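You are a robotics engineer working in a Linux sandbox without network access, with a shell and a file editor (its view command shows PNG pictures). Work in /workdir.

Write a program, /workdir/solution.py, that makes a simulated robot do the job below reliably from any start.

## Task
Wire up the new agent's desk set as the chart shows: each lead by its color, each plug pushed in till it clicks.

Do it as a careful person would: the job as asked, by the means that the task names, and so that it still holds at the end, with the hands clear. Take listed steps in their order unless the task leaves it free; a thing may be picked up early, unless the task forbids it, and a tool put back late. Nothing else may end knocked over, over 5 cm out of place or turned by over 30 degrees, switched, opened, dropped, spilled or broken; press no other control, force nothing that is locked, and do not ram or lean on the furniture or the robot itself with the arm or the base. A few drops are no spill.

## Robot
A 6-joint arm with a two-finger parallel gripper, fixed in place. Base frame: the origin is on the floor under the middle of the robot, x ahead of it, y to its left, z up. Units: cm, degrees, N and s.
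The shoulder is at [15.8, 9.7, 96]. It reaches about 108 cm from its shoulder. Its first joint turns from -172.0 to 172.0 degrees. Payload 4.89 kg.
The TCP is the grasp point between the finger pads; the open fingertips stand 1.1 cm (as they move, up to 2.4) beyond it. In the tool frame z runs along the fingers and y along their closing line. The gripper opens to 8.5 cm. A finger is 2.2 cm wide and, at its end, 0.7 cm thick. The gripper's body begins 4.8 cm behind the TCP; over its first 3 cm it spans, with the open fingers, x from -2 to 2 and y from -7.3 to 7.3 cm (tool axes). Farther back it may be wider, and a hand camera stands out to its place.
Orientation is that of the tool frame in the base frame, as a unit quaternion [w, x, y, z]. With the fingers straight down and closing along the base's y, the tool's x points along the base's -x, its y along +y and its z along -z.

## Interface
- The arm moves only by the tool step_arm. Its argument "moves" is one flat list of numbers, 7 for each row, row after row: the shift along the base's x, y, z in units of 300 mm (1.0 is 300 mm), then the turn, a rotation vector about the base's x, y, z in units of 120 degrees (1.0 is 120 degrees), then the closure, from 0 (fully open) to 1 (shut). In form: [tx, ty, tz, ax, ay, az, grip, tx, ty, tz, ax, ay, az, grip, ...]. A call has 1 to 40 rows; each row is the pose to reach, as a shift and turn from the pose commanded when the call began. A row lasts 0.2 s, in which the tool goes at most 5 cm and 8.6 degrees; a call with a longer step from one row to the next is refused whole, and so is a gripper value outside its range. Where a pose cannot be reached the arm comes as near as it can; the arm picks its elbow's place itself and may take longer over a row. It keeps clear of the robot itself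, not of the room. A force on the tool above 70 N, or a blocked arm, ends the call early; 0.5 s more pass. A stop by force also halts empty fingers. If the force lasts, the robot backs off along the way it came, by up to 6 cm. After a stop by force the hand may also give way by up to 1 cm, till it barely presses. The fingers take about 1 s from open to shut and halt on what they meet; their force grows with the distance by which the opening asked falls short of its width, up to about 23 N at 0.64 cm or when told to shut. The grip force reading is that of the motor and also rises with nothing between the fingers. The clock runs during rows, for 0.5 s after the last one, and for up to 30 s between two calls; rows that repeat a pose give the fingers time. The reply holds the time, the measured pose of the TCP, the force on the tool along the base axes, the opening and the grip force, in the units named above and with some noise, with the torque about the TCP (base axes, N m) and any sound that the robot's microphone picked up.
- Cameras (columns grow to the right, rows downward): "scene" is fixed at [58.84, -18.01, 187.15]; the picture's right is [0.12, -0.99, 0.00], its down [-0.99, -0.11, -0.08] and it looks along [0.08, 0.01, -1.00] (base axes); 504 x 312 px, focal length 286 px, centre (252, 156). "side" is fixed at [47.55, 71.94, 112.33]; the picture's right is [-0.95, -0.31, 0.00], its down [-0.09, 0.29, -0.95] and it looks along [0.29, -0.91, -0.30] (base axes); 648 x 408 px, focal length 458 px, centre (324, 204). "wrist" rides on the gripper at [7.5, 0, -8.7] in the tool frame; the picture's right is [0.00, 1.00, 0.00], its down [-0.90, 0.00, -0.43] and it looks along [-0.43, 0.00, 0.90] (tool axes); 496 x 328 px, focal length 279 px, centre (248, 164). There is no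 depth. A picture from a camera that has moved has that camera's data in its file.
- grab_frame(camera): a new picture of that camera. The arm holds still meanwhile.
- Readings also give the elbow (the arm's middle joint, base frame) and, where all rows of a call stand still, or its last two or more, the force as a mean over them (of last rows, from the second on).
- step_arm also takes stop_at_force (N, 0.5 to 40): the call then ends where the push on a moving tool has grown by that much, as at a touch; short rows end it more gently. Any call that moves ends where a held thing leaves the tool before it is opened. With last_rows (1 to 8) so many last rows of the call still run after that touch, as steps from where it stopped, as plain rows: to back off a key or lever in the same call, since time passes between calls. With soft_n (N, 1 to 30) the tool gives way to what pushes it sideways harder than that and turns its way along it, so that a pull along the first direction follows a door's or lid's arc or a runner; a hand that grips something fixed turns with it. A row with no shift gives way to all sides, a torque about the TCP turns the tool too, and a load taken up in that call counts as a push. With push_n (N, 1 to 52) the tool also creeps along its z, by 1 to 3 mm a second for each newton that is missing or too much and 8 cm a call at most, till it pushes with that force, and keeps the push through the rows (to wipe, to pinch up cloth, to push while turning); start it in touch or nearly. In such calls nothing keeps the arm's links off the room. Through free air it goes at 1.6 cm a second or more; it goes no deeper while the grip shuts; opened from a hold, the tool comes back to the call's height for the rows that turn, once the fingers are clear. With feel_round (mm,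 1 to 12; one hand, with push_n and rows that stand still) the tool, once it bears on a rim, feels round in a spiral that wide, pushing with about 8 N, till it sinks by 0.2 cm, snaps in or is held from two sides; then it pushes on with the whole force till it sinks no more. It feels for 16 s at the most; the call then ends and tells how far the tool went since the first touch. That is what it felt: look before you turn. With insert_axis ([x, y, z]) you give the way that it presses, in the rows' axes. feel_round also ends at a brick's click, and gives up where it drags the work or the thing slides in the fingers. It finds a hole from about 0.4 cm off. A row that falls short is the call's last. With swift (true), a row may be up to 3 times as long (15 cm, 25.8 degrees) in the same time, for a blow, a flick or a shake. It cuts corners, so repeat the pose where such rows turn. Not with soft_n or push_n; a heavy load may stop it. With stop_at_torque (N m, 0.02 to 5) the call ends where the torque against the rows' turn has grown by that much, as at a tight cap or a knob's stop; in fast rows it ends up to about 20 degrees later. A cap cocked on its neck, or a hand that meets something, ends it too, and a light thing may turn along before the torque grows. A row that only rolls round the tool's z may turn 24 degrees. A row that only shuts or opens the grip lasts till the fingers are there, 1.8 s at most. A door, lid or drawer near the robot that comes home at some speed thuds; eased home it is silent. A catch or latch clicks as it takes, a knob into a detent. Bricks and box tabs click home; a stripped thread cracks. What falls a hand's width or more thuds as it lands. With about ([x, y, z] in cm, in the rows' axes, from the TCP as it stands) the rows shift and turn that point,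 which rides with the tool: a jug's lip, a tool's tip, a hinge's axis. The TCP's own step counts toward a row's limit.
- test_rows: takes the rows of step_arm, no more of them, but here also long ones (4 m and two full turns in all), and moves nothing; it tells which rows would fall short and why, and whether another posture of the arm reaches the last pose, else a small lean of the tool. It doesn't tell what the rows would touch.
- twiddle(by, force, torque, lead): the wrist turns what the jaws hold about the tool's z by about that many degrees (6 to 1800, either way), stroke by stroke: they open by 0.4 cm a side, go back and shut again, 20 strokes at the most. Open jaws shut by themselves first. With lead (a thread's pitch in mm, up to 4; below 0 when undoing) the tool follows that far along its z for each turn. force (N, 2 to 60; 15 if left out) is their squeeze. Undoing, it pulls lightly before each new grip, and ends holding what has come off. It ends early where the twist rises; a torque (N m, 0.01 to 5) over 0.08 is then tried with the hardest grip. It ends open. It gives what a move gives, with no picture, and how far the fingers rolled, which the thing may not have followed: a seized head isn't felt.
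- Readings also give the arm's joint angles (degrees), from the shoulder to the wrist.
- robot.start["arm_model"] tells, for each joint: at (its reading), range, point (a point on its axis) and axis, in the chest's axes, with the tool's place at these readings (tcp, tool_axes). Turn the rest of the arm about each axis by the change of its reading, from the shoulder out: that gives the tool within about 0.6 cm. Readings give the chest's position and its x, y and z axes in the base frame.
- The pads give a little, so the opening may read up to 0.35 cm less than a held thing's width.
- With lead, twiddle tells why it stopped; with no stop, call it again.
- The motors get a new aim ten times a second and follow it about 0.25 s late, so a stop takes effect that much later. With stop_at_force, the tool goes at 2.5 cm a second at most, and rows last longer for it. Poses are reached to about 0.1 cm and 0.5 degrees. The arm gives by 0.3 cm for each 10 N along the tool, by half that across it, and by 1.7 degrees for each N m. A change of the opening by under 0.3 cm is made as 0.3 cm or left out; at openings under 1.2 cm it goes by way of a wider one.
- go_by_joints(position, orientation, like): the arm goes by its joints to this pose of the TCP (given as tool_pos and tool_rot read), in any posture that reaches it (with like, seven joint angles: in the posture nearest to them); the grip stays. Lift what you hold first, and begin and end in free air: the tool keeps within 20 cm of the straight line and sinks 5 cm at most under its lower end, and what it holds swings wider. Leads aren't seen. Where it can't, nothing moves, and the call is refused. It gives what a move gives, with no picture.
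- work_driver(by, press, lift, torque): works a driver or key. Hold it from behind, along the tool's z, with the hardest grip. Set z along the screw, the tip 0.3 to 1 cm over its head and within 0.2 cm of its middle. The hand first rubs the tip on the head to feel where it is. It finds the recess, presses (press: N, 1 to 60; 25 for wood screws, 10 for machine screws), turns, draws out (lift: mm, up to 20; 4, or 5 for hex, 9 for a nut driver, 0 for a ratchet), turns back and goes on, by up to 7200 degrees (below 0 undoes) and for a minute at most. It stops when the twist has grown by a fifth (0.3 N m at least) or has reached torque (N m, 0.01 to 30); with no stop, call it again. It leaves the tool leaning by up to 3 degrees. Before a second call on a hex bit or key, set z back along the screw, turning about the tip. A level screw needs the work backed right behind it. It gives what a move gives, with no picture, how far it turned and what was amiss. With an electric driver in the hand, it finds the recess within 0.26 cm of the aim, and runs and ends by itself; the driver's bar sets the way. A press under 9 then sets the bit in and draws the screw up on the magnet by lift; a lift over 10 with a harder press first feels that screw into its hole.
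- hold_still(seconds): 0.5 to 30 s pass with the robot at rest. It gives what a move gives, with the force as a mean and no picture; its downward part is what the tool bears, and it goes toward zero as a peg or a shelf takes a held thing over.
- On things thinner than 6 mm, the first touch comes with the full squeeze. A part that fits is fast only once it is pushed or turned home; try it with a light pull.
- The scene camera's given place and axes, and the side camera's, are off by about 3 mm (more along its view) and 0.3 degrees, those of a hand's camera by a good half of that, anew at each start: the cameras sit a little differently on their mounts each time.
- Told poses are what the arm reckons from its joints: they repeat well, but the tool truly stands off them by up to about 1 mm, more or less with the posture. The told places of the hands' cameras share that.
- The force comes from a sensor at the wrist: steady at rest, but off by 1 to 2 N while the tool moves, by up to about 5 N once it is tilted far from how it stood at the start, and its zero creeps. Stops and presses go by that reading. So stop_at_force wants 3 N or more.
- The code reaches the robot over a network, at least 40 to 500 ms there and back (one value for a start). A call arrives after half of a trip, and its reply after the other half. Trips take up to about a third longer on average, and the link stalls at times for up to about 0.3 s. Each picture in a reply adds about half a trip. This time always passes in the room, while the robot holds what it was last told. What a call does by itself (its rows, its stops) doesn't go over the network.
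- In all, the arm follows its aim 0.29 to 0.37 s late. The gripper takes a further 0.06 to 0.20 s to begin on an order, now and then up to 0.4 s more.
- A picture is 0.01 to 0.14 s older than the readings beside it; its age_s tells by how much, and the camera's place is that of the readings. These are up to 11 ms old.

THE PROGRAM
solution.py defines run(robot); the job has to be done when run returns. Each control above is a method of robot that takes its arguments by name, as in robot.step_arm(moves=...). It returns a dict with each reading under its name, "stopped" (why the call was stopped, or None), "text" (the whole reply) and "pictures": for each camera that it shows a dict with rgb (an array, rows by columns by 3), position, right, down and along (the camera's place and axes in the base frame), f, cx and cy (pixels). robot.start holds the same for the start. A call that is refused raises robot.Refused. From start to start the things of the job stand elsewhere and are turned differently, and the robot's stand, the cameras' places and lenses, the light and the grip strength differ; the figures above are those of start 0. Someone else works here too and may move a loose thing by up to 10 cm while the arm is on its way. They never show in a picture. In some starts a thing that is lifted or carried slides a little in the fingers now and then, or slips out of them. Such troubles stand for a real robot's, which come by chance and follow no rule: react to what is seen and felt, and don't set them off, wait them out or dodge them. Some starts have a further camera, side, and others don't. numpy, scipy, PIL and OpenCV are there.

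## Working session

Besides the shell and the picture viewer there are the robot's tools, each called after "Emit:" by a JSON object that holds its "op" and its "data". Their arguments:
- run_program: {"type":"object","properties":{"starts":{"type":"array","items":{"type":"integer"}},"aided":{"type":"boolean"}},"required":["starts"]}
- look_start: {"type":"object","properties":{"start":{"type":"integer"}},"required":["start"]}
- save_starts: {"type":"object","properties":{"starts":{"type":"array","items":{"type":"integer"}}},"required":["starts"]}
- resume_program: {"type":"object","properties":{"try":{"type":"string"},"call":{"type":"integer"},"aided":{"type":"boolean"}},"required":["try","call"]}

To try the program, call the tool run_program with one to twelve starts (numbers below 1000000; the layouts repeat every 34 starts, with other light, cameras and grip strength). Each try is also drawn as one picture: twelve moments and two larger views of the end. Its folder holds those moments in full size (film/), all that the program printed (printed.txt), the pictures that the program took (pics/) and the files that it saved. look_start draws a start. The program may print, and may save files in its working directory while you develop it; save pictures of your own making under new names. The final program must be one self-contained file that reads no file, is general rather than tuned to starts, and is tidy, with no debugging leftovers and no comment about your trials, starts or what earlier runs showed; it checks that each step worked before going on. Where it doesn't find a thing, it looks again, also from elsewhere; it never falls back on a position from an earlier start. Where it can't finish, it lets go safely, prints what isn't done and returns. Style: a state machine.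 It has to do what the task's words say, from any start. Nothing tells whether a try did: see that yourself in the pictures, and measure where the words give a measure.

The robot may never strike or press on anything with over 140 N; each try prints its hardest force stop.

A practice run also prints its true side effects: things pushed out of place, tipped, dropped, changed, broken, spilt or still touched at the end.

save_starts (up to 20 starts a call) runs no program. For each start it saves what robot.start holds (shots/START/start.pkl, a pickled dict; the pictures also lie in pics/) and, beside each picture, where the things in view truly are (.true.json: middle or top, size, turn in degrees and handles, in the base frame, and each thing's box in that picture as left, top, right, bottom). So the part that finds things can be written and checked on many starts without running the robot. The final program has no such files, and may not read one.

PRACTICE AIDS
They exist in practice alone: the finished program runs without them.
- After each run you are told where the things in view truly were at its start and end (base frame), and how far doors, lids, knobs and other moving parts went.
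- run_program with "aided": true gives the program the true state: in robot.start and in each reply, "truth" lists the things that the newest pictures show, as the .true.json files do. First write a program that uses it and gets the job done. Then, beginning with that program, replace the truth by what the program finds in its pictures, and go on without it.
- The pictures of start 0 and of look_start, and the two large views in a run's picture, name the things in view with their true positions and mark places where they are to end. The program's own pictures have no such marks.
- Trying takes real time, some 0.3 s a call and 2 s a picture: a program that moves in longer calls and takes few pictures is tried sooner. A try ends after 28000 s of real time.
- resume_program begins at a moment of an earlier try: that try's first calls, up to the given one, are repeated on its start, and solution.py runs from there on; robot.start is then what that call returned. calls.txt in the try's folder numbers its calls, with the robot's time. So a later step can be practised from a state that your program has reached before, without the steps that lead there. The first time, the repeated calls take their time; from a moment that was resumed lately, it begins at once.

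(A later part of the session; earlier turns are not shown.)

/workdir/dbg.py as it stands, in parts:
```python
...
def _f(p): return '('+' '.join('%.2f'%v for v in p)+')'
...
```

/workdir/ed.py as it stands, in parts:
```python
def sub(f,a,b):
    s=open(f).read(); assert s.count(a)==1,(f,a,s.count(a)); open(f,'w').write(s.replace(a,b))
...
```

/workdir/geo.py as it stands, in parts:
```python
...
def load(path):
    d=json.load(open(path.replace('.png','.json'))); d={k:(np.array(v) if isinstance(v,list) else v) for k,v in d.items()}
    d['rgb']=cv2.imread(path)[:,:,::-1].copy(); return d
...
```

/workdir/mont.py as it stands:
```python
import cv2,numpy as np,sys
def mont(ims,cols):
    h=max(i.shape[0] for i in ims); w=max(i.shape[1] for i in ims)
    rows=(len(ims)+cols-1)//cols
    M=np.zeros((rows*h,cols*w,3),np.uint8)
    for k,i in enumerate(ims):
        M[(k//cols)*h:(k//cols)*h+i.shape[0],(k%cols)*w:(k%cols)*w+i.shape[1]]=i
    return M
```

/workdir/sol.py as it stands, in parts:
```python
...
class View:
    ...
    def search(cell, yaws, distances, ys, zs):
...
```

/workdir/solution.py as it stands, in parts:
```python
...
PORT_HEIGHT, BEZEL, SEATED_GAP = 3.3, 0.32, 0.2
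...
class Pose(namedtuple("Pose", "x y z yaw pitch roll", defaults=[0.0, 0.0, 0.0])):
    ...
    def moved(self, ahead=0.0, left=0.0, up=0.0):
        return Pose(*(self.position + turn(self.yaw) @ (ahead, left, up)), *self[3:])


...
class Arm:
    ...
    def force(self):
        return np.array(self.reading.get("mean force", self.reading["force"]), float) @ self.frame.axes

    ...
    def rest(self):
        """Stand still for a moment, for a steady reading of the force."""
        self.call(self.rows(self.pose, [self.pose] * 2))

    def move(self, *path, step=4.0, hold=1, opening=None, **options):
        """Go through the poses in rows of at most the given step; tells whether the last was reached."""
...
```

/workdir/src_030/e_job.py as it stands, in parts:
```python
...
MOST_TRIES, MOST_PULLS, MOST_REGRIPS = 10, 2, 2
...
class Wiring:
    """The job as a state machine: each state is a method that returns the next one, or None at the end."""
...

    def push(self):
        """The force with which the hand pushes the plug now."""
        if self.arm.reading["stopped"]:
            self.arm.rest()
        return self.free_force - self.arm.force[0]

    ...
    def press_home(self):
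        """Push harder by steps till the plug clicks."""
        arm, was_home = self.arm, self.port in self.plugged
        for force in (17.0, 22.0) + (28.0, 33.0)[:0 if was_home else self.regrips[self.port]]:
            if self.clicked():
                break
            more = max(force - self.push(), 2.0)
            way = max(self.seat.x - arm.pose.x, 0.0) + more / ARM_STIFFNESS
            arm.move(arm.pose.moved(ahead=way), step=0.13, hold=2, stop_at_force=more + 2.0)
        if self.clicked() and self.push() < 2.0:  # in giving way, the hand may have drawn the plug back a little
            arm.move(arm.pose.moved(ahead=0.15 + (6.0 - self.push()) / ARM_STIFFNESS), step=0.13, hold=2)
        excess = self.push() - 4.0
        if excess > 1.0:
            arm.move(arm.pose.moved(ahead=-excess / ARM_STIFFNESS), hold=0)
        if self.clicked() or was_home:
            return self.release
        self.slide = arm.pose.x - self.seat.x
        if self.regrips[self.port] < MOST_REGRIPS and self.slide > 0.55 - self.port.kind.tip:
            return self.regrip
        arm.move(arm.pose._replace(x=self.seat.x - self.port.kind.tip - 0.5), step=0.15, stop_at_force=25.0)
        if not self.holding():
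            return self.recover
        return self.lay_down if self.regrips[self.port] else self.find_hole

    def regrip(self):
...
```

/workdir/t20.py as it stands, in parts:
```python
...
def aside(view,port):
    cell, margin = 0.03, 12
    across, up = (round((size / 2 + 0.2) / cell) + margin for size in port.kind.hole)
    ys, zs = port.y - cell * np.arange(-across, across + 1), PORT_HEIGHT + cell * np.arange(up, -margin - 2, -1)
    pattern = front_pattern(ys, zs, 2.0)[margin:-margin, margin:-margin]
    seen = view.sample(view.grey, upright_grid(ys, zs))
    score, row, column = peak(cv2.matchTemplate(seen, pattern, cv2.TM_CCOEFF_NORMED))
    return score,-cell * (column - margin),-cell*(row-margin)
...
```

Emit:
{"op": "run_program", "data": {"starts": [382061,793445,561430,665696,219361,554539,884888,470919,687131,769058,840316,214979]}}

```text
start 382061: the program ran to its end; ended at 787 s after 506 calls; force stops 0; side effects: none; picture: runs/031_start382061/film.png
truly, at the start (base frame, cm): red lead middle [59.3, -19.0, 74.3]; red plug middle [70.3, -15.2, 74.5], turned -86.0 degrees; red plug middle [70.7, -21.2, 74.5], turned -86.0 degrees; green lead middle [61.6, 0.9, 74.3]; green plug middle [72.2, 5.5, 74.5], turned -82.0 degrees; green plug middle [73.1, -0.4, 74.5], turned -82.0 degrees; blue lead middle [57.0, -44.5, 74.3]; blue plug middle [66.9, -38.5, 74.6], turned -74.0 degrees; blue plug middle [68.6, -44.2, 74.6], turned -74.0 degrees; yellow lead middle [62.1, -30.4, 74.3]; yellow plug middle [73.4, -28.2, 74.6], turned -94.0 degrees; yellow plug middle [73.0, -34.2, 74.6], turned -94.0 degrees; purple lead middle [52.8, -69.7, 74.3]; purple plug middle [60.9, -61.7, 74.5], turned -61.0 degrees; purple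 plug middle [63.8, -66.9, 74.5], turned -61.0 degrees; orange lead middle [58.1, -53.7, 74.3]
truly, at the end (base frame, cm): red lead middle [69.3, 2.4, 75.7]; red plug middle [80.4, 6.5, 77.3], turned -90.0 degrees; red plug middle [80.3, -1.3, 77.3], turned -90.0 degrees; green lead middle [69.4, -11.2, 75.7]; green plug middle [80.3, -6.7, 77.3], turned -90.0 degrees; green plug middle [80.3, -14.5, 77.3], turned -90.0 degrees; blue lead middle [69.7, -28.0, 75.8]; blue plug middle [80.3, -20.5, 77.3], turned -90.0 degrees; blue plug middle [80.3, -35.6, 77.3], turned -90.0 degrees; yellow lead middle [70.0, -35.3, 75.7]; yellow plug middle [80.3, -26.5, 77.3], turned -90.0 degrees; yellow plug middle [80.3, -44.1, 77.3], turned -90.0 degrees; purple lead middle [69.6, -56.9, 75.8]; purple plug middle [80.1, -50.1, 77.3], turned -90.0 degrees; purple plug middle [80.1, -63.9, 77.3], turned -90.0 degrees; orange lead middle [69.8, -64.2, 75.8]
The green lead is caught; putting it back.
All twelve plugs have clicked home.

start 793445: the program ran to its end; ended at 1081 s after 564 calls; force stops 0; side effects: none; picture: runs/031_start793445/film.png
truly, at the start (base frame, cm): red lead middle [61.6, 1.3, 74.4]; red plug middle [73.7, 3.8, 74.5], turned -92.0 degrees; red plug middle [71.9, -2.0, 74.5], turned -91.0 degrees; green lead middle [50.8, 8.8, 74.3]; green plug middle [62.4, 8.7, 74.5], turned -105.0 degrees; green plug middle [60.8, 3.0, 74.6], turned -108.0 degrees; blue lead middle [62.0, -19.8, 74.3]; blue plug middle [73.3, -22.5, 74.6], turned -119.0 degrees; blue plug middle [70.4, -27.8, 74.6], turned -119.0 degrees; yellow lead middle [57.1, -4.9, 74.4]; yellow plug middle [67.8, -5.8, 74.7], turned -115.0 degrees;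 yellow plug middle [67.3, -11.7, 74.6], turned -112.0 degrees; purple lead middle [60.6, -57.0, 74.3]; purple plug middle [68.1, -48.4, 74.5], turned -56.0 degrees; purple plug middle [71.4, -53.3, 74.5], turned -56.0 degrees; orange lead middle [54.8, -42.5, 74.3]
truly, at the end (base frame, cm): red lead middle [64.9, 16.2, 75.3]; red plug middle [75.4, 21.5, 77.3], turned -90.0 degrees; red plug middle [75.3, 13.7, 77.3], turned -90.0 degrees; green lead middle [64.3, 4.8, 75.7]; green plug middle [75.3, 8.3, 77.3], turned -90.0 degrees; green plug middle [75.3, 0.5, 77.3], turned -90.0 degrees; blue lead middle [65.2, -15.1, 76.0]; blue plug middle [75.3, -5.5, 77.3], turned -90.0 degrees; blue plug middle [75.3, -20.5, 77.3], turned -90.0 degrees; yellow lead middle [65.2, -18.7, 76.1]; yellow plug middle [75.3, -11.5, 77.3], turned -90.0 degrees; yellow plug middle [75.3, -28.9, 77.3], turned -92.0 degrees; purple lead middle [64.6, -41.9, 75.8]; purple plug middle [75.1, -35.0, 77.3], turned -90.0 degrees; purple plug middle [75.1, -48.8, 77.3], turned -90.0 degrees; orange lead middle [64.8, -49.1, 75.8]
The plug in the phone PC port is not surely home; pressing it again.
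The yellow lead has slipped out of the fingers; looking for it.
The plug in the phone AMP port is not surely home; pressing it again.
All twelve plugs have clicked home.

start 561430: the program ran to its end; ended at 714 s after 421 calls; force stops 0; side effects: none; picture: runs/031_start561430/film.png
truly, at the start (base frame, cm): red lead middle [61.8, 0.0, 74.3]; red plug middle [71.5, 6.3, 74.5], turned -72.0 degrees; red plug middle [73.3, 0.6, 74.5], turned -72.0 degrees; green lead middle [49.2, 10.3, 74.3]; green plug middle [60.8, 9.2, 74.5], turned -110.0 degrees; green plug middle [58.7, 3.6, 74.6], turned -110.0 degrees; blue lead middle [54.6, -17.7, 74.5]; blue plug middle [66.0, -19.7, 74.7], turned -115.0 degrees; blue plug middle [63.4, -25.1, 74.6], turned -115.0 degrees; yellow lead middle [58.1, -12.4, 74.3]; yellow plug middle [68.0, -6.5, 74.6], turned -74.0 degrees; yellow plug middle [69.7, -12.3, 74.6], turned -74.0 degrees; purple lead middle [58.7, -57.6, 74.3]; purple plug middle [69.9, -55.9, 74.5], turned -97.0 degrees; purple plug middle [69.2, -61.9, 74.5], turned -97.0 degrees; orange lead middle [54.2, -36.2, 74.3]
truly, at the end (base frame, cm): red lead middle [64.3, 17.7, 75.8]; red plug middle [75.4, 21.5, 77.3], turned -90.0 degrees; red plug middle [75.4, 13.7, 77.3], turned -90.0 degrees; green lead middle [64.3, 4.2, 75.8]; green plug middle [75.4, 8.3, 77.3], turned -90.0 degrees; green plug middle [75.3, 0.5, 77.3], turned -90.0 degrees; blue lead middle [64.7, -13.0, 75.8]; blue plug middle [75.3, -5.5, 77.3], turned -90.0 degrees; blue plug middle [75.3, -20.5, 77.3], turned -90.0 degrees; yellow lead middle [65.0, -20.3, 75.7]; yellow plug middle [75.3, -11.5, 77.3], turned -90.0 degrees; yellow plug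 middle [75.3, -29.1, 77.3], turned -90.0 degrees; purple lead middle [64.6, -41.9, 75.7]; purple plug middle [75.1, -35.1, 77.3], turned -90.0 degrees; purple plug middle [75.1, -48.8, 77.3], turned -90.0 degrees; orange lead middle [64.8, -49.2, 75.8]
All twelve plugs have clicked home.

start 665696: the program ran to its end; ended at 839 s after 531 calls; force stops 0; side effects: none; picture: runs/031_start665696/film.png
truly, at the start (base frame, cm): red lead middle [59.3, 0.4, 74.3]; red plug middle [68.8, 7.2, 74.5], turned -69.0 degrees; red plug middle [70.8, 1.5, 74.5], turned -70.0 degrees; green lead middle [57.9, 29.3, 74.3]; green plug middle [69.4, 27.3, 74.5], turned -115.0 degrees; green plug middle [66.8, 21.8, 74.5], turned -115.0 degrees; blue lead middle [51.7, -19.8, 74.3]; blue plug middle [62.0, -14.6, 74.6], turned -79.0 degrees; blue plug middle [63.2, -20.5, 74.6], turned -79.0 degrees; yellow lead middle [56.4, -5.3, 74.5]; yellow plug middle [68.5, -4.8, 74.6], turned -99.0 degrees; yellow plug middle [66.0, -10.4, 74.6], turned -98.0 degrees; purple lead middle [59.3, -55.6, 74.3]; purple plug middle [66.8, -47.1, 74.5], turned -57.0 degrees; purple plug middle [70.1, -52.1, 74.5], turned -57.0 degrees; orange lead middle [56.4, -41.5, 74.3]
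truly, at the end (base frame, cm): red lead middle [64.3, 22.5, 75.8]; red plug middle [75.4, 26.5, 77.3], turned -90.0 degrees; red plug middle [75.4, 18.7, 77.3], turned -90.0 degrees; green lead middle [64.3, 9.3, 75.8]; green plug middle [75.4, 13.3, 77.3], turned -90.0 degrees; green plug middle [75.4, 5.5, 77.3], turned -90.0 degrees; blue lead middle [64.7, -8.0, 75.8]; blue plug middle [75.3, -0.5, 77.3], turned -90.0 degrees; blue plug middle [75.3, -15.5, 77.3], turned -90.0 degrees; yellow lead middle [65.0, -15.3, 75.7]; yellow plug middle [75.3, -6.5, 77.3], turned -90.0 degrees; yellow plug middle [75.3, -24.0, 77.3], turned -90.0 degrees; purple lead middle [64.6, -36.9, 75.7]; purple plug middle [75.1, -30.0, 77.3], turned -90.0 degrees; purple plug middle [75.1, -43.9, 77.3], turned -90.0 degrees; orange lead middle [64.9, -44.4, 75.9]
All twelve plugs have clicked home.

start 219361: the program ran to its end; ended at 949 s after 490 calls; force stops 0; side effects: none; picture: runs/031_start219361/film.png
truly, at the start (base frame, cm): red lead middle [53.8, 8.9, 74.3]; red plug middle [65.0, 11.8, 74.5], turned -91.0 degrees; red plug middle [64.9, 5.8, 74.5], turned -91.0 degrees; green lead middle [51.6, 26.2, 74.3]; green plug middle [63.2, 27.2, 74.5], turned -100.0 degrees; green plug middle [62.1, 21.3, 74.5], turned -100.0 degrees; blue lead middle [59.9, -16.2, 74.5]; blue plug middle [71.2, -13.6, 74.6], turned -91.0 degrees; blue plug middle [70.9, -19.6, 74.7], turned -91.0 degrees; yellow lead middle [54.9, 0.3, 74.3]; yellow plug middle [66.4, -1.0, 74.6], turned -112.0 degrees; yellow plug middle [64.2, -6.6, 74.6], turned -112.0 degrees; purple lead middle [54.7, -48.2, 74.3]; purple plug middle [63.8, -41.5, 74.5], turned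 -69.0 degrees; purple plug middle [66.0, -47.1, 74.5], turned -69.0 degrees; orange lead middle [60.4, -22.7, 74.3]
truly, at the end (base frame, cm): red lead middle [64.3, 22.6, 75.8]; red plug middle [75.4, 26.5, 77.3], turned -90.0 degrees; red plug middle [75.4, 18.7, 77.3], turned -90.0 degrees; green lead middle [64.3, 9.2, 75.8]; green plug middle [75.4, 13.3, 77.3], turned -90.0 degrees; green plug middle [75.4, 5.5, 77.3], turned -90.0 degrees; blue lead middle [64.7, -8.0, 75.7]; blue plug middle [75.3, -0.5, 77.3], turned -90.0 degrees; blue plug middle [75.3, -15.5, 77.3], turned -90.0 degrees; yellow lead middle [65.4, -15.7, 75.8]; yellow plug middle [75.3, -6.5, 77.3], turned -90.0 degrees; yellow plug middle [75.3, -24.0, 77.3], turned -90.0 degrees; purple lead middle [64.6, -36.9, 75.8]; purple plug middle [75.1, -30.0, 77.3], turned -90.0 degrees; purple plug middle [75.1, -43.9, 77.3], turned -90.0 degrees; orange lead middle [64.8, -44.2, 75.7]
All twelve plugs have clicked home.

start 554539: the program ran to its end; ended at 864 s after 527 calls; force stops 0; side effects: none; picture: runs/031_start554539/film.png
truly, at the start (base frame, cm): red lead middle [66.9, -3.7, 74.3]; red plug middle [77.7, 0.7, 74.5], turned -83.0 degrees; red plug middle [78.4, -5.3, 74.5], turned -83.0 degrees; green lead middle [58.9, 13.3, 74.3]; green plug middle [69.7, 17.6, 74.5], turned -83.0 degrees; green plug middle [70.4, 11.6, 74.5], turned -83.0 degrees; blue lead middle [64.8, -26.7, 74.3]; blue plug middle [76.4, -26.4, 74.6], turned -104.0 degrees; blue plug middle [74.9, -32.3, 74.6], turned -104.0 degrees; yellow lead middle [67.1, -14.9, 74.3]; yellow plug middle [78.4, -12.5, 74.6], turned -93.0 degrees; yellow plug middle [78.1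, -18.4, 74.6], turned -93.0 degrees; purple lead middle [60.8, -61.4, 74.3]; purple plug middle [69.0, -53.5, 74.5], turned -61.0 degrees; purple plug middle [71.9, -58.8, 74.5], turned -61.0 degrees; orange lead middle [53.8, -31.2, 74.3]
truly, at the end (base frame, cm): red lead middle [69.3, 17.4, 75.8]; red plug middle [80.3, 21.5, 77.3], turned -90.0 degrees; red plug middle [80.3, 13.7, 77.3], turned -90.0 degrees; green lead middle [69.5, 3.0, 75.7]; green plug middle [80.4, 8.3, 77.3], turned -90.0 degrees; green plug middle [80.3, 0.5, 77.3], turned -90.0 degrees; blue lead middle [69.7, -12.9, 75.7]; blue plug middle [80.3, -5.5, 77.3], turned -90.0 degrees; blue plug middle [80.3, -20.5, 77.3], turned -90.0 degrees; yellow lead middle [70.3, -20.6, 75.8]; yellow plug middle [80.3, -11.5, 77.3], turned -90.0 degrees; yellow plug middle [80.3, -29.0, 77.3], turned -90.0 degrees; purple lead middle [69.9, -41.2, 75.8]; purple plug middle [80.1, -35.0, 77.3], turned -90.0 degrees; purple plug middle [80.1, -48.8, 77.3], turned -90.0 degrees; orange lead middle [69.8, -49.3, 75.7]
All twelve plugs have clicked home.

start 884888: the program ran to its end; ended at 979 s after 608 calls; force stops 0; side effects: none; picture: runs/031_start884888/film.png
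truly, at the start (base frame, cm): red lead middle [60.3, -11.9, 74.3]; red plug middle [70.6, -5.3, 74.5], turned -72.0 degrees; red plug middle [71.1, -11.6, 74.5], turned -66.0 degrees; green lead middle [56.5, 11.9, 74.3]; green plug middle [67.9, 9.8, 74.5], turned -115.0 degrees; green plug middle [65.3, 4.4, 74.5], turned -115.0 degrees; blue lead middle [55.9, -29.9, 74.3]; blue plug middle [65.7, -23.7, 74.6], turned -73.0 degrees; blue plug middle [67.4, -29.5, 74.6], turned -73.0 degrees; yellow lead middle [57.6, -19.0, 74.4]; yellow plug middle [66.0, -10.5, 74.6], turned -58.0 degrees; yellow plug middle [68.5, -16.2, 74.6], turned -59.0 degrees; purple lead middle [58.5, -60.7, 74.3]; purple plug middle [67.1, -53.2, 74.5], turned -64.0 degrees; purple plug middle [69.7, -58.6, 74.5], turned -64.0 degrees; orange lead middle [55.5, -47.9, 74.3]
truly, at the end (base frame, cm): red lead middle [64.3, 12.5, 75.8]; red plug middle [75.4, 16.5, 77.3], turned -90.0 degrees; red plug middle [75.3, 8.7, 77.3], turned -90.0 degrees; green lead middle [64.5, -0.7, 75.8]; green plug middle [75.3, 3.3, 77.3], turned -90.0 degrees; green plug middle [75.3, -4.5, 77.3], turned -90.0 degrees; blue lead middle [64.7, -18.0, 75.8]; blue plug middle [75.3, -10.5, 77.3], turned -90.0 degrees; blue plug middle [75.3, -25.6, 77.3], turned -90.0 degrees; yellow lead middle [65.0, -25.2, 75.7]; yellow plug middle [75.3, -16.6, 77.3], turned -90.0 degrees; yellow plug middle [75.3, -34.0, 77.3], turned -90.0 degrees; purple lead middle [64.6, -46.9, 75.6]; purple plug middle [75.1, -40.1, 77.2], turned -90.0 degrees; purple plug middle [75.1, -53.9, 77.3], turned -90.0 degrees; orange lead middle [64.8, -54.2, 75.8]
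The plug in the phone PC port is not surely home; pressing it again.
All twelve plugs have clicked home.

start 470919: the program ran to its end; ended at 820 s after 437 calls; force stops 0; side effects: none; picture: runs/031_start470919/film.png
truly, at the start (base frame, cm): red lead middle [56.2, -14.7, 74.3]; red plug middle [67.0, -10.2, 74.5], turned -82.0 degrees; red plug middle [67.7, -16.2, 74.5], turned -82.0 degrees; green lead middle [41.1, 3.8, 74.2]; green plug middle [52.6, 5.4, 74.5], turned -97.0 degrees; green plug middle [51.8, -0.6, 74.5], turned -97.0 degrees; blue lead middle [44.5, -31.3, 74.3]; blue plug middle [56.0, -29.9, 74.6], turned -98.0 degrees; blue plug middle [55.1, -35.8, 74.6], turned -98.0 degrees; yellow lead middle [52.5, -25.6, 74.3]; yellow plug middle [62.6, -21.7, 74.6], turned -74.0 degrees; yellow plug middle [64.3, -27.5, 74.6], turned -74.0 degrees; purple lead middle [41.6, -53.7, 74.2]; purple plug middle [52.3, -49.7, 74.5], turned -85.0 degrees; purple plug middle [52.8, -55.6, 74.5], turned -85.0 degrees; orange lead middle [54.7, -57.5, 74.4]
truly, at the end (base frame, cm): red lead middle [59.3, 7.6, 75.8]; red plug middle [70.3, 11.5, 77.3], turned -90.0 degrees; red plug middle [70.3, 3.7, 77.3], turned -90.0 degrees; green lead middle [59.5, -7.1, 75.7]; green plug middle [70.3, -1.7, 77.3], turned -90.0 degrees; green plug middle [70.3, -9.5, 77.3], turned -90.0 degrees; blue lead middle [59.7, -23.0, 75.8]; blue plug middle [70.3, -15.5, 77.3], turned -90.0 degrees; blue plug middle [70.3, -30.5, 77.3], turned -90.0 degrees; yellow lead middle [60.1, -29.3, 75.7]; yellow plug middle [70.3, -21.5, 77.3], turned -90.0 degrees; yellow plug middle [70.3, -39.0, 77.3], turned -90.0 degrees; purple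 lead middle [59.7, -51.3, 75.8]; purple plug middle [70.1, -45.0, 77.3], turned -90.0 degrees; purple plug middle [70.1, -58.8, 77.3], turned -90.0 degrees; orange lead middle [59.8, -59.1, 75.7]
The plug in the headset amp PHONE port is not surely home; pressing it again.
All twelve plugs have clicked home.

start 687131: the program ran to its end; ended at 843 s after 474 calls; force stops 0; side effects: none; picture: runs/031_start687131/film.png
truly, at the start (base frame, cm): red lead middle [58.7, -13.9, 74.3]; red plug middle [68.4, -8.0, 74.5], turned -74.0 degrees; red plug middle [70.4, -13.7, 74.5], turned -81.0 degrees; green lead middle [48.3, -3.8, 74.3]; green plug middle [59.1, 0.3, 74.5], turned -84.0 degrees; green plug middle [59.8, -5.6, 74.5], turned -84.0 degrees; blue lead middle [47.9, -31.8, 74.3]; blue plug middle [58.6, -27.4, 74.6], turned -80.0 degrees; blue plug middle [59.3, -33.2, 74.6], turned -84.0 degrees; yellow lead middle [54.3, -24.6, 74.3]; yellow plug middle [64.2, -21.1, 74.6], turned -87.0 degrees; yellow plug middle [66.5, -26.9, 74.6], turned -97.0 degrees; purple lead middle [51.8, -65.2, 74.3]; purple plug middle [63.1, -64.3, 74.5], turned -101.0 degrees; purple plug middle [62.0, -70.2, 74.5], turned -101.0 degrees; orange lead middle [57.4, -39.7, 74.3]
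truly, at the end (base frame, cm): red lead middle [64.3, 2.6, 75.8]; red plug middle [75.3, 6.5, 77.3], turned -90.0 degrees; red plug middle [75.3, -1.3, 77.3], turned -90.0 degrees; green lead middle [64.4, -11.4, 75.7]; green plug middle [75.4, -6.7, 77.3], turned -90.0 degrees; green plug middle [75.3, -14.5, 77.3], turned -90.0 degrees; blue lead middle [64.7, -27.9, 75.8]; blue plug middle [75.3, -20.5, 77.3], turned -90.0 degrees; blue plug middle [75.3, -35.5, 77.3], turned -90.0 degrees; yellow lead middle [65.0, -35.1, 75.7]; yellow plug middle [75.3, -26.5, 77.3], turned -90.0 degrees; yellow plug middle [75.3, -44.0, 77.3], turned -90.0 degrees; purple lead middle [64.6, -56.9, 75.8]; purple plug middle [75.1, -50.0, 77.3], turned -90.0 degrees; purple plug middle [75.1, -63.8, 77.3], turned -90.0 degrees; orange lead middle [64.8, -64.1, 75.8]
All twelve plugs have clicked home.

start 769058: the program ran to its end; ended at 840 s after 479 calls; force stops 0; side effects: none; picture: runs/031_start769058/film.png
truly, at the start (base frame, cm): red lead middle [55.3, -11.7, 74.3]; red plug middle [66.0, -7.4, 74.5], turned -83.0 degrees; red plug middle [66.7, -13.4, 74.5], turned -83.0 degrees; green lead middle [45.8, 2.9, 74.3]; green plug middle [57.1, 0.3, 74.5], turned -118.0 degrees; green plug middle [54.3, -5.0, 74.5], turned -118.0 degrees; blue lead middle [55.0, -42.1, 74.3]; blue plug middle [65.5, -37.4, 74.6], turned -81.0 degrees; blue plug middle [66.5, -43.3, 74.6], turned -81.0 degrees; yellow lead middle [56.4, -26.9, 74.3]; yellow plug middle [64.8, -18.9, 74.6], turned -61.0 degrees; yellow plug middle [67.7, -24.2, 74.6], turned -61.0 degrees; purple lead middle [56.0, -66.9, 74.3]; purple plug middle [67.3, -66.3,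 74.5], turned -102.0 degrees; purple plug middle [66.1, -72.1, 74.5], turned -102.0 degrees; orange lead middle [53.1, -52.0, 74.3]
truly, at the end (base frame, cm): red lead middle [59.3, 2.5, 75.8]; red plug middle [70.3, 6.5, 77.3], turned -90.0 degrees; red plug middle [70.4, -1.3, 77.3], turned -90.0 degrees; green lead middle [59.6, -12.1, 75.7]; green plug middle [70.3, -6.7, 77.3], turned -90.0 degrees; green plug middle [70.3, -14.5, 77.3], turned -90.0 degrees; blue lead middle [59.6, -27.9, 75.8]; blue plug middle [70.3, -20.5, 77.3], turned -90.0 degrees; blue plug middle [70.2, -35.5, 77.3], turned -90.0 degrees; yellow lead middle [60.0, -35.3, 75.7]; yellow plug middle [70.3, -26.5, 77.3], turned -90.0 degrees; yellow plug middle [70.3, -44.0, 77.3], turned -90.0 degrees; purple lead middle [59.6, -56.9, 75.8]; purple plug middle [70.1, -50.0, 77.3], turned -90.0 degrees; purple plug middle [70.1, -63.8, 77.3], turned -90.0 degrees; orange lead middle [59.8, -64.1, 75.9]
All twelve plugs have clicked home.

start 840316: the program ran to its end; ended at 852 s after 521 calls; force stops 0; side effects: none; picture: runs/031_start840316/film.png
truly, at the start (base frame, cm): red lead middle [49.4, -7.7, 74.3]; red plug middle [60.3, -3.7, 74.5], turned -85.0 degrees; red plug middle [60.9, -9.7, 74.5], turned -85.0 degrees; green lead middle [46.6, 7.4, 74.3]; green plug middle [57.7, 11.0, 74.5], turned -87.0 degrees; green plug middle [58.0, 5.0, 74.5], turned -87.0 degrees; blue lead middle [51.0, -32.2, 74.3]; blue plug middle [62.6, -31.8, 74.6], turned -102.0 degrees; blue plug middle [61.2, -37.8, 74.6], turned -107.0 degrees; yellow lead middle [53.6, -24.3, 74.3]; yellow plug middle [64.8, -20.9, 74.6], turned -85.0 degrees; yellow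 plug middle [64.7, -26.7, 74.6], turned -88.0 degrees; purple lead middle [53.0, -62.5, 74.3]; purple plug middle [64.2, -64.7, 74.5], turned -116.0 degrees; purple plug middle [61.6, -70.0, 74.5], turned -116.0 degrees; orange lead middle [49.3, -46.3, 74.3]
truly, at the end (base frame, cm): red lead middle [59.3, 7.4, 75.8]; red plug middle [70.3, 11.5, 77.3], turned -90.0 degrees; red plug middle [70.3, 3.7, 77.3], turned -90.0 degrees; green lead middle [59.4, -6.2, 75.7]; green plug middle [70.3, -1.7, 77.3], turned -90.0 degrees; green plug middle [70.3, -9.5, 77.3], turned -90.0 degrees; blue lead middle [59.7, -22.9, 75.6]; blue plug middle [70.3, -15.5, 77.3], turned -90.0 degrees; blue plug middle [70.3, -30.5, 77.3], turned -90.0 degrees; yellow lead middle [60.3, -30.7, 75.8]; yellow plug middle [70.3, -21.5, 77.3], turned -90.0 degrees; yellow plug middle [70.3, -39.0, 77.3], turned -90.0 degrees; purple lead middle [59.6, -51.8, 75.7]; purple plug middle [70.1, -45.0, 77.3], turned -90.0 degrees; purple plug middle [70.1, -58.8, 77.3], turned -90.0 degrees; orange lead middle [59.8, -59.1, 75.8]
All twelve plugs have clicked home.

start 214979: the program ran to its end; ended at 810 s after 520 calls; force stops 0; side effects: none; picture: runs/031_start214979/film.png
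truly, at the start (base frame, cm): red lead middle [60.4, -8.5, 74.3]; red plug middle [70.5, -2.7, 74.5], turned -75.0 degrees; red plug middle [72.0, -8.5, 74.5], turned -76.0 degrees; green lead middle [47.2, -1.8, 74.3]; green plug middle [57.8, 3.1, 74.5], turned -80.0 degrees; green plug middle [58.8, -2.9, 74.5], turned -80.0 degrees; blue lead middle [51.9, -26.2, 74.3]; blue plug middle [63.3, -24.2, 74.6], turned -95.0 degrees; blue plug middle [62.8, -30.2, 74.6], turned -95.0 degrees; yellow lead middle [60.7, -15.8, 74.5]; yellow plug middle [71.8, -13.3, 74.6], turned -94.0 degrees; yellow plug middle [71.9, -19.6, 74.6], turned -96.0 degrees; purple lead middle [47.8, -60.4, 74.3]; purple plug middle [55.6, -52.1, 74.5], turned -59.0 degrees; purple plug middle [58.7, -57.3, 74.5], turned -59.0 degrees; orange lead middle [56.2, -47.6, 74.3]
truly, at the end (base frame, cm): red lead middle [64.3, 12.6, 75.8]; red plug middle [75.4, 16.5, 77.3], turned -90.0 degrees; red plug middle [75.3, 8.7, 77.3], turned -90.0 degrees; green lead middle [64.3, -0.7, 75.8]; green plug middle [75.3, 3.3, 77.3], turned -90.0 degrees; green plug middle [75.4, -4.5, 77.3], turned -90.0 degrees; blue lead middle [64.7, -18.0, 75.8]; blue plug middle [75.3, -10.5, 77.3], turned -90.0 degrees; blue plug middle [75.3, -25.5, 77.3], turned -90.0 degrees; yellow lead middle [65.0, -25.2, 75.7]; yellow plug middle [75.3, -16.5, 77.3], turned -90.0 degrees; yellow plug middle [75.3, -34.0, 77.3], turned -90.0 degrees; purple lead middle [64.6, -46.8, 75.7]; purple plug middle [75.1, -40.0, 77.3], turned -90.0 degrees; purple plug middle [75.1, -53.8, 77.2], turned -90.0 degrees; orange lead middle [64.8, -53.8, 75.7]
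All twelve plugs have clicked home.
```

```bash
cd /workdir && cat orv.py endv.py pw.py; ls runs/031_start793445 runs/031_start793445/film; ls runs/031_start793445/pics | wc -l; head -5 runs/031_start793445/calls.txt; python orv.py 031
```

```text
"""orv.py RUN : for each try the last close-ups of the two orange ports"""
import sys,glob,json,cv2,numpy as np
from mont import mont
ims=[]
for d in sorted(glob.glob(f'runs/{sys.argv[1]}_start*')):
    fs=sorted(glob.glob(d+'/pics/*_wrist.json')); P=np.array([json.load(open(f))['position'] for f in fs])
    last=range(len(fs)-16,len(fs)); low=[i for i in last if P[i,2]<95]
    y0=min(P[i,1] for i in low)
    for y in (y0+16.2,y0):
        i=[i for i in low if abs(P[i,1]-y)<1.0][-1]
        im=cv2.imread(fs[i][:-4]+'png')[::-1,::-1]; im=(255*(im/255)**.8).astype(np.uint8)
        im=cv2.resize(im[40:220,178:318],(160,206),interpolation=cv2.INTER_CUBIC); cv2.putText(im,d.split('start')[1],(3,200),0,.5,(255,255,255),1); ims.append(im)
cv2.imwrite('v/b.png',mont(ims,8))
"""endv.py RUN start ... : the last wrist pictures (end check) at the two orange ports, and the end view"""
import sys,cv2,numpy as np
from mont import mont
ims=[]
for s in sys.argv[2:]:
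    im=cv2.imread(f'runs/{sys.argv[1]}_start{s}/film.png')[700:1000,657:1262].copy()
    cv2.putText(im,s,(3,20),0,.7,(0,0,0),2); ims.append(im)
cv2.imwrite('v/b.png',mont(ims,2))
"""pw.py RUN_start from to : wrist pictures of a final-build run"""
import sys,glob,cv2,numpy as np
from mont import mont
fs=sorted(glob.glob(f'runs/{sys.argv[1]}/pics/*_wrist.png'))
ids=[int(a) for a in sys.argv[2:]]
ims=[]
for k in ids:
    im=cv2.imread(fs[k])[::-1,::-1]; im=(255*(im/255)**.8).astype(np.uint8); im=cv2.resize(im,(330,218),interpolation=cv2.INTER_AREA)
    cv2.putText(im,str(k),(3,212),0,.6,(255,255,255),2); ims.append(im)
cv2.imwrite('v/a.png',mont(ims,min(4,len(ims)))); print(len(fs))
runs/031_start793445:
calls.txt
film
film.png
pics
printed.txt
solution.py

runs/031_start793445/film:
00_0s.png
01_38s.png
02_80s.png
03_132s.png
04_188s.png
05_267s.png
06_332s.png
07_459s.png
08_640s.png
09_792s.png
10_941s.png
11_1081s.png
214
1 2.1 s step_arm
2 2.4 s grab_frame
3 9.4 s step_arm
4 9.7 s grab_frame
5 10.3 s test_rows
```

View /workdir/v/b.png

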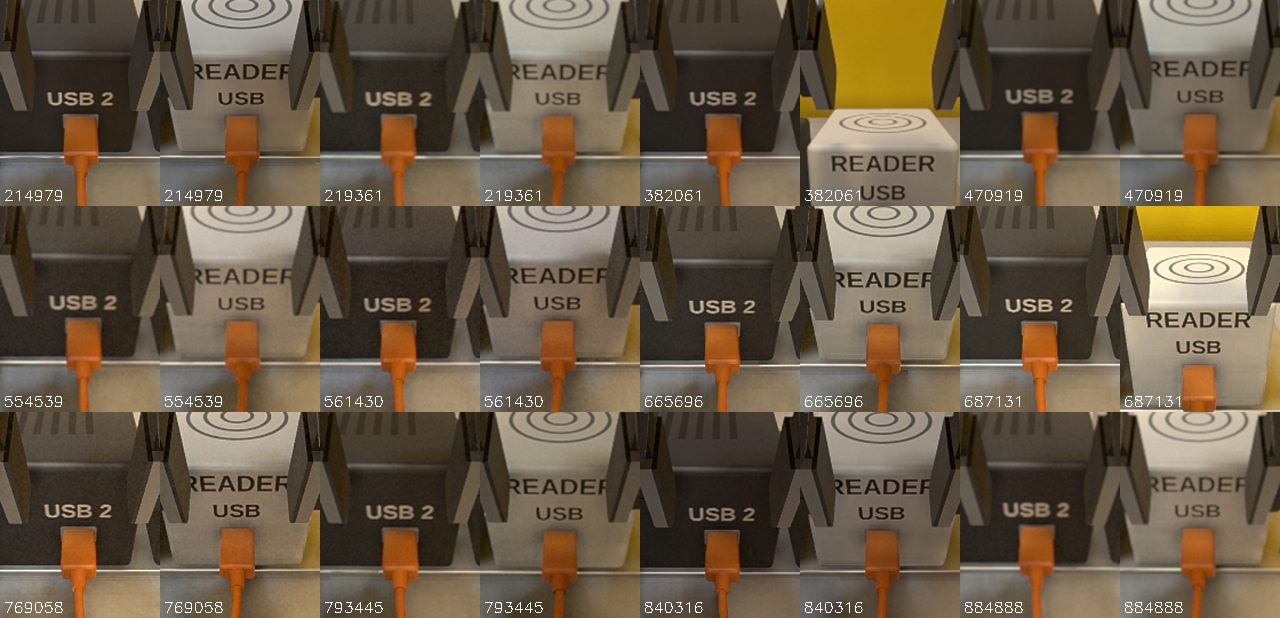

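```bash
cd /workdir && python - <<'EOF'
import glob,json,cv2,numpy as np
from mont import mont
d='runs/031_start382061'; fs=sorted(glob.glob(d+'/pics/*_wrist.json')); P=np.array([json.load(open(f))['position'] for f in fs])
i=min(range(len(fs)-16,len(fs)),key=lambda i:P[i,1])
a=cv2.imread(fs[i][:-4]+'png')[::-1,::-1]
b=cv2.resize(cv2.imread('runs/031_start793445/film.png')[700:1000,657:1262],(661,328))
cv2.imwrite('v/b.png',np.hstack([a,b]))
d='runs/031_start793445'; fs=sorted(glob.glob(d+'/pics/*_wrist.json'))
print([(k,*np.round(json.load(open(f))['position']).astype(int).tolist()) for k,f in enumerate(fs)][52:])
EOF
```

```text
[(52, 50, 10, 107), (53, 50, -19, 107), (54, 45, -6, 89), (55, 47, 3, 90), (56, 62, -29, 86), (57, 50, 10, 107), (58, 56, -11, 88), (59, 47, -9, 90), (60, 64, -14, 89), (61, 50, 10, 107), (62, 50, -9, 89), (63, 48, 0, 90), (64, 52, -18, 90), (65, 62, -11, 85), (66, 50, -18, 107), (67, 50, 10, 107), (68, 63, -7, 88), (69, 59, -15, 89), (70, 61, -11, 82), (71, 50, 10, 107), (72, 50, 10, 107), (73, 44, 5, 88), (74, 43, 14, 90), (75, 62, 8, 86), (76, 50, 10, 107), (77, 50, -18, 107), (78, 50, -46, 107), (79, 54, 25, 97), (80, 54, -8, 97), (81, 53, 6, 88), (82, 61, 9, 89), (83, 44, 3, 89), (84, 61, 1, 85), (85, 50, 9, 107), (86, 56, -9, 88), (87, 47, -10, 89), (88, 62, 22, 86), (89, 50, 10, 107), (90, 61, 3, 89), (91, 69, 0, 89), (92, 62, 14, 86), (93, 64, 14, 89), (94, 64, 8, 89), (95, 64, 1, 89), (96, 64, -5, 89), (97, 64, -11, 89), (98, 64, -20, 89), (99, 64, -29, 89), (100, 64, -35, 90), (101, 64, -41, 89), (102, 64, -49, 89), (103, 64, -57, 89), (104, 64, 22, 89)]
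```

View /workdir/v/b.png

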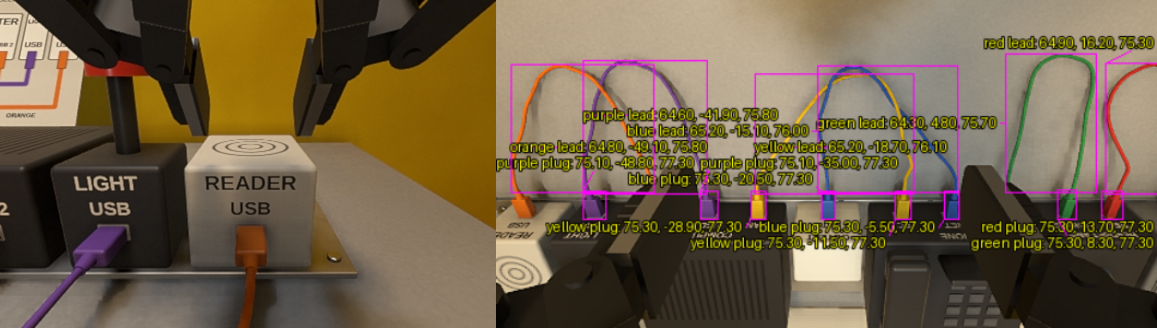

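```bash
cd /workdir && python pw.py 031_start793445 61 62 63 65 66 68 70 71
```

```text
105
```

View /workdir/v/a.png

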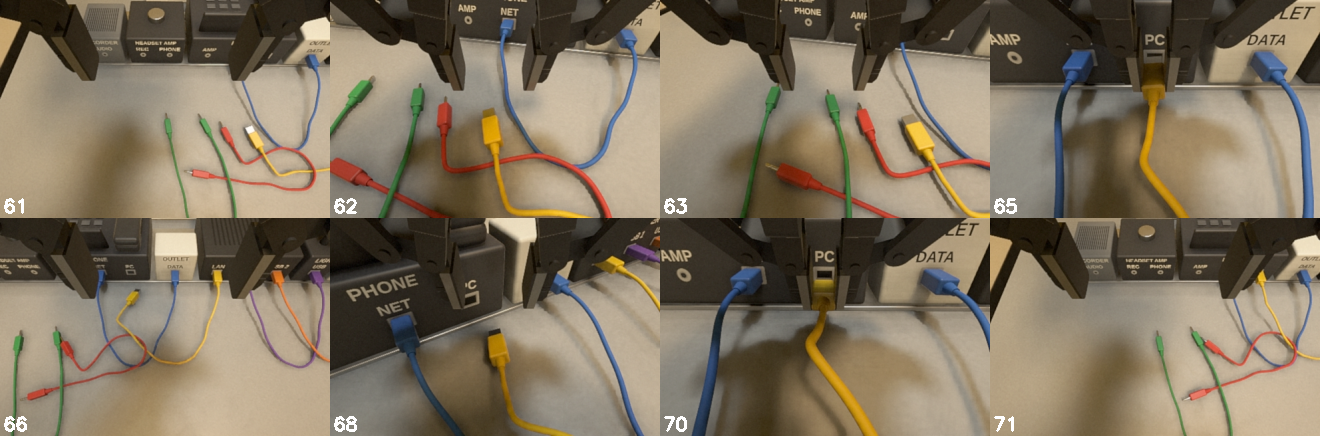

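```bash
cd /workdir && cat > t21.py <<'EOF'
import glob,re
for r in sorted(glob.glob('runs/0*_start*')):
    if r[5:8] not in('009','010','011','012','013','014','018','027','028'): continue
    L=[l for l in open(r+'/printed.txt')]; S=[(i,re.match(r'\d+ #(\d+) (\w+)',l)) for i,l in enumerate(L)]; S=[(i,m[2],m[1]) for i,m in S if m]
    for k in range(1,len(S)-2):
        if S[k][1]=='regrip' and S[k-1][1]=='press_home':
            c=max(j for j in range(k) if S[j][1]=='carry'); seat=re.search(r'seat \((\S+) (\S+)',L[S[c][0]])
            calls=[l for l in L[S[c][0]:S[k-1][0]] if 'call (' in l]; x=float(re.search(r'call \((\S+)',calls[-1])[1])
            print(r[5:],'#'+S[k][2],'y',seat[2],'slide %.2f'%(x-float(seat[1])),'rims',sum(' 13.0 stopped' in l for l in calls),'->',S[k+1][1],S[k+2][1])
EOF
python t21.py
```

```text
011_start41 #55 y 34.20 slide -0.14 rims 0 -> press_home release
012_start52 #41 y -0.02 slide -0.39 rims 0 -> press_home release
012_start55 #60 y 20.95 slide -0.73 rims 0 -> press_home release
012_start63 #63 y -0.05 slide -0.60 rims 1 -> press_home regrip
012_start63 #63 y -0.05 slide -0.35 rims 1 -> press_home release
013_start55 #10 y 34.17 slide -0.51 rims 0 -> press_home release
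014_start79 #63 y 15.00 slide -0.05 rims 0 -> press_home release
014_start82 #34 y 28.75 slide -0.35 rims 0 -> press_home release
014_start82 #99 y 14.97 slide -0.51 rims 0 -> press_home release
014_start87 #37 y 28.73 slide 0.47 rims 0 -> press_home release
014_start89 #61 y 20.99 slide -0.68 rims 0 -> press_home release
018_start504411 #88 y 20.97 slide -0.95 rims 1 -> press_home release
018_start504411 #96 y 34.20 slide -0.75 rims 4 -> press_home regrip
018_start504411 #96 y 34.20 slide -0.27 rims 4 -> press_home release
018_start519813 #63 y 20.99 slide -0.58 rims 0 -> press_home release
018_start531048 #67 y 9.02 slide -0.85 rims 2 -> recover survey
018_start56239 #53 y 34.17 slide -0.33 rims 0 -> press_home release
018_start56239 #69 y 28.79 slide -0.24 rims 0 -> press_home release
018_start624649 #100 y 15.01 slide 0.01 rims 0 -> press_home release
018_start643962 #39 y -28.31 slide -0.32 rims 0 -> recover survey
018_start643962 #44 y -28.31 slide -0.28 rims 1 -> recover survey
018_start643962 #49 y -28.34 slide -0.32 rims 0 -> recover survey
018_start643962 #54 y -28.36 slide -0.26 rims 1 -> recover survey
018_start643962 #59 y -28.33 slide -0.37 rims 1 -> recover survey
018_start643962 #64 y -28.32 slide -0.30 rims 1 -> recover survey
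018_start643962 #69 y -28.35 slide -0.26 rims 1 -> recover survey
018_start643962 #74 y -28.29 slide -0.22 rims 0 -> recover survey
027_start56239 #85 y 28.74 slide -0.48 rims 0 -> press_home release
027_start637081 #53 y 28.77 slide -0.54 rims 0 -> press_home release
028_start306139 #44 y -36.74 slide -0.45 rims 9 -> recover survey
028_start719665 #131 y 34.23 slide -0.57 rims 0 -> press_home release
```

```bash
cd /workdir && cat > /tmp/e3.py <<'EOF'
from ed import *
sub(J,'''    def push(self):''','''    def in_hole(self):
        """Whether the held plug's tip is in a hole, which then resists a small step aside."""
        here = self.arm.pose
        followed = self.arm.move(here.moved(left=0.4), step=0.08, stop_at_force=4.0)
        self.arm.move(here, hold=0)
        return not followed

    def push(self):''')
sub(J,'''        if self.regrips[self.port] < MOST_REGRIPS and self.slide > 0.55 - self.port.kind.tip:
            return self.regrip
''','''        went_deep = self.slide > 0.55 - self.port.kind.tip
        if went_deep and self.regrips[self.port] < MOST_REGRIPS and self.in_hole():
            return self.regrip
''')
sub(J,'''        return self.lay_down if self.regrips[self.port] else self.find_hole
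''','''        return self.lay_down if went_deep or self.regrips[self.port] else self.find_hole
''')
EOF
python /tmp/e3.py && ./mk.sh dev && sed -n '/def press_home/,/def regrip/p' src/e_job.py && cat >> solution.py <<'EOF'

_fh=Wiring.find_hole
def _fh2(self):
    arm=self.arm; touch=self.seat.moved(ahead=SEATED_GAP-self.port.kind.tip)
    arm.move(touch.moved(-0.5,0,0.75)); f=arm.force[0]
    arm.move(touch.moved(0.15,0,0.75),step=0.1,stop_at_force=4.0); arm.rest()
    print('RIMTEST',self.port.name,_f(arm.force),self.in_hole())
    arm.move(touch.moved(-0.5,0,0.75))
    s=_fh(self)
    if s==self.press_home: print('HOLETEST',self.port.name,_f(arm.force),self.in_hole())
    return s
_fh2.__name__='find_hole'; Wiring.find_hole=_fh2
EOF
```

```text
    def press_home(self):
        """Push harder by steps till the plug clicks."""
        arm, was_home = self.arm, self.port in self.plugged
        for force in (17.0, 22.0) + (28.0, 33.0)[:0 if was_home else self.regrips[self.port]]:
            if self.clicked():
                break
            more = max(force - self.push(), 2.0)
            way = max(self.seat.x - arm.pose.x, 0.0) + more / ARM_STIFFNESS
            arm.move(arm.pose.moved(ahead=way), step=0.13, hold=2, stop_at_force=more + 2.0)
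        if self.clicked() and self.push() < 2.0:  # in giving way, the hand may have drawn the plug back a little
            arm.move(arm.pose.moved(ahead=0.15 + (6.0 - self.push()) / ARM_STIFFNESS), step=0.13, hold=2)
        excess = self.push() - 4.0
        if excess > 1.0:
            arm.move(arm.pose.moved(ahead=-excess / ARM_STIFFNESS), hold=0)
        if self.clicked() or was_home:
            return self.release
        self.slide = arm.pose.x - self.seat.x
        went_deep = self.slide > 0.55 - self.port.kind.tip
        if went_deep and self.regrips[self.port] < MOST_REGRIPS and self.in_hole():
            return self.regrip
        arm.move(arm.pose._replace(x=self.seat.x - self.port.kind.tip - 0.5), step=0.15, stop_at_force=25.0)
        if not self.holding():
            return self.recover
        return self.lay_down if went_deep or self.regrips[self.port] else self.find_hole

    def regrip(self):
```

Emit:
{"op": "run_program", "data": {"starts": [306139,561430]}}

```text
start 306139: the program ran to its end; ended at 924 s after 600 calls; force stops 0; side effects: none; picture: runs/032_start306139/film.png
truly, at the start (base frame, cm): red lead middle [59.3, -19.0, 74.3]; red plug middle [70.3, -15.2, 74.5], turned -86.0 degrees; red plug middle [70.7, -21.2, 74.5], turned -86.0 degrees; green lead middle [61.6, 0.9, 74.3]; green plug middle [72.2, 5.5, 74.5], turned -82.0 degrees; green plug middle [73.1, -0.4, 74.5], turned -82.0 degrees; blue lead middle [57.0, -44.5, 74.3]; blue plug middle [66.9, -38.5, 74.6], turned -74.0 degrees; blue plug middle [68.6, -44.2, 74.6], turned -74.0 degrees; yellow lead middle [62.1, -30.4, 74.3]; yellow plug middle [73.4, -28.2, 74.6], turned -94.0 degrees; yellow plug middle [73.0, -34.2, 74.6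], turned -94.0 degrees; purple lead middle [52.8, -69.7, 74.3]; purple plug middle [60.9, -61.7, 74.5], turned -61.0 degrees; purple plug middle [63.8, -66.9, 74.5], turned -61.0 degrees; orange lead middle [58.1, -53.7, 74.3]
truly, at the end (base frame, cm): red lead middle [69.3, 2.4, 75.8]; red plug middle [80.3, 6.5, 77.3], turned -90.0 degrees; red plug middle [80.3, -1.3, 77.3], turned -90.0 degrees; green lead middle [69.4, -11.5, 75.8]; green plug middle [80.3, -6.7, 77.3], turned -90.0 degrees; green plug middle [80.3, -14.5, 77.3], turned -90.0 degrees; blue lead middle [69.7, -27.9, 75.7]; blue plug middle [80.3, -20.5, 77.3], turned -90.0 degrees; blue plug middle [80.3, -35.5, 77.2], turned -90.0 degrees; yellow lead middle [70.0, -35.3, 75.7]; yellow plug middle [80.3, -26.5, 77.3], turned -90.0 degrees; yellow plug middle [80.3, -44.0, 77.3], turned -90.0 degrees; purple lead middle [69.6, -56.9, 75.7]; purple plug middle [80.1, -50.1, 77.3], turned -90.0 degrees; purple plug middle [80.1, -63.8, 77.3], turned -90.0 degrees; orange lead middle [69.8, -64.1, 75.8]
                                                                                                                                                                                                                                                                                                                                                                                                                                                                                                                                                                                                                                                                                                                                                                                                                                                                                                                                                                                                                                                                                                                                                                                                                                                                                                                                                     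                                                                                                                                                                                                                                                                                                                                                                                                                                                                                                                                                                                                                                                                                                                                                                                                                                                                                                                                                                                                                                                                                     
SUMMARY t=924 plugged 12 {'make_room': 3, 'inspect': 14, 'grasp': 14, 'draw_out': 1, 'carry': 13, 'find_hole': 12, 'lay_down': 1, 'recover': 1} ['thud']

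start 561430: the program ran to its end; ended at 908 s after 553 calls; force stops 0; side effects: none; picture: runs/032_start561430/film.png
truly, at the start (base frame, cm): red lead middle [61.8, 0.0, 74.3]; red plug middle [71.5, 6.3, 74.5], turned -72.0 degrees; red plug middle [73.3, 0.6, 74.5], turned -72.0 degrees; green lead middle [49.2, 10.3, 74.3]; green plug middle [60.8, 9.2, 74.5], turned -110.0 degrees; green plug middle [58.7, 3.6, 74.6], turned -110.0 degrees; blue lead middle [54.6, -17.7, 74.5]; blue plug middle [66.0, -19.7, 74.7], turned -115.0 degrees; blue plug middle [63.4, -25.1, 74.6], turned -115.0 degrees; yellow lead middle [58.1, -12.4, 74.3]; yellow plug middle [68.0, -6.5, 74.6], turned -74.0 degrees; yellow plug middle [69.7, -12.3, 74.6], turned -74.0 degrees; purple lead middle [58.7, -57.6, 74.3]; purple plug middle [69.9, -55.9, 74.5], turned -97.0 degrees; purple plug middle [69.2, -61.9, 74.5], turned -97.0 degrees; orange lead middle [54.2, -36.2, 74.3]
truly, at the end (base frame, cm): red lead middle [64.3, 17.7, 75.8]; red plug middle [75.4, 21.5, 77.3], turned -90.0 degrees; red plug middle [75.4, 13.7, 77.3], turned -90.0 degrees; green lead middle [64.3, 4.3, 75.8]; green plug middle [75.4, 8.3, 77.3], turned -90.0 degrees; green plug middle [75.3, 0.5, 77.3], turned -90.0 degrees; blue lead middle [64.7, -13.0, 75.7]; blue plug middle [75.3, -5.5, 77.3], turned -90.0 degrees; blue plug middle [75.3, -20.5, 77.3], turned -90.0 degrees; yellow lead middle [64.9, -20.3, 75.8]; yellow plug middle [75.3, -11.5, 77.3], turned -90.0 degrees; yellow plug middle [75.3, -29.0, 77.3], turned -90.0 degrees; purple lead middle [64.6, -41.9, 75.7]; purple plug middle [75.1, -35.1, 77.3], turned -90.0 degrees; purple plug middle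 [75.1, -48.8, 77.3], turned -90.0 degrees; orange lead middle [64.8, -49.1, 75.8]
                                                                                                                                                                                                                                                                                                                                                                                                                                                                                                                                                                                                                                                                                                                                                                                                                                                                                                                                                                                                                                                                                                                                                                                                                                                                                                                                                                                                                                                                                                                                                                                                                                                                                                                                                                                                                                                                                                                                                                                                                                                                                                                                                                                                                                                                                                                                                                                                             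                                    
SUMMARY t=908 plugged 12 {'make_room': 2, 'inspect': 13, 'grasp': 13, 'draw_out': 1, 'carry': 12, 'find_hole': 12, 'regrip': 1, 'lay_down': 1} []
```

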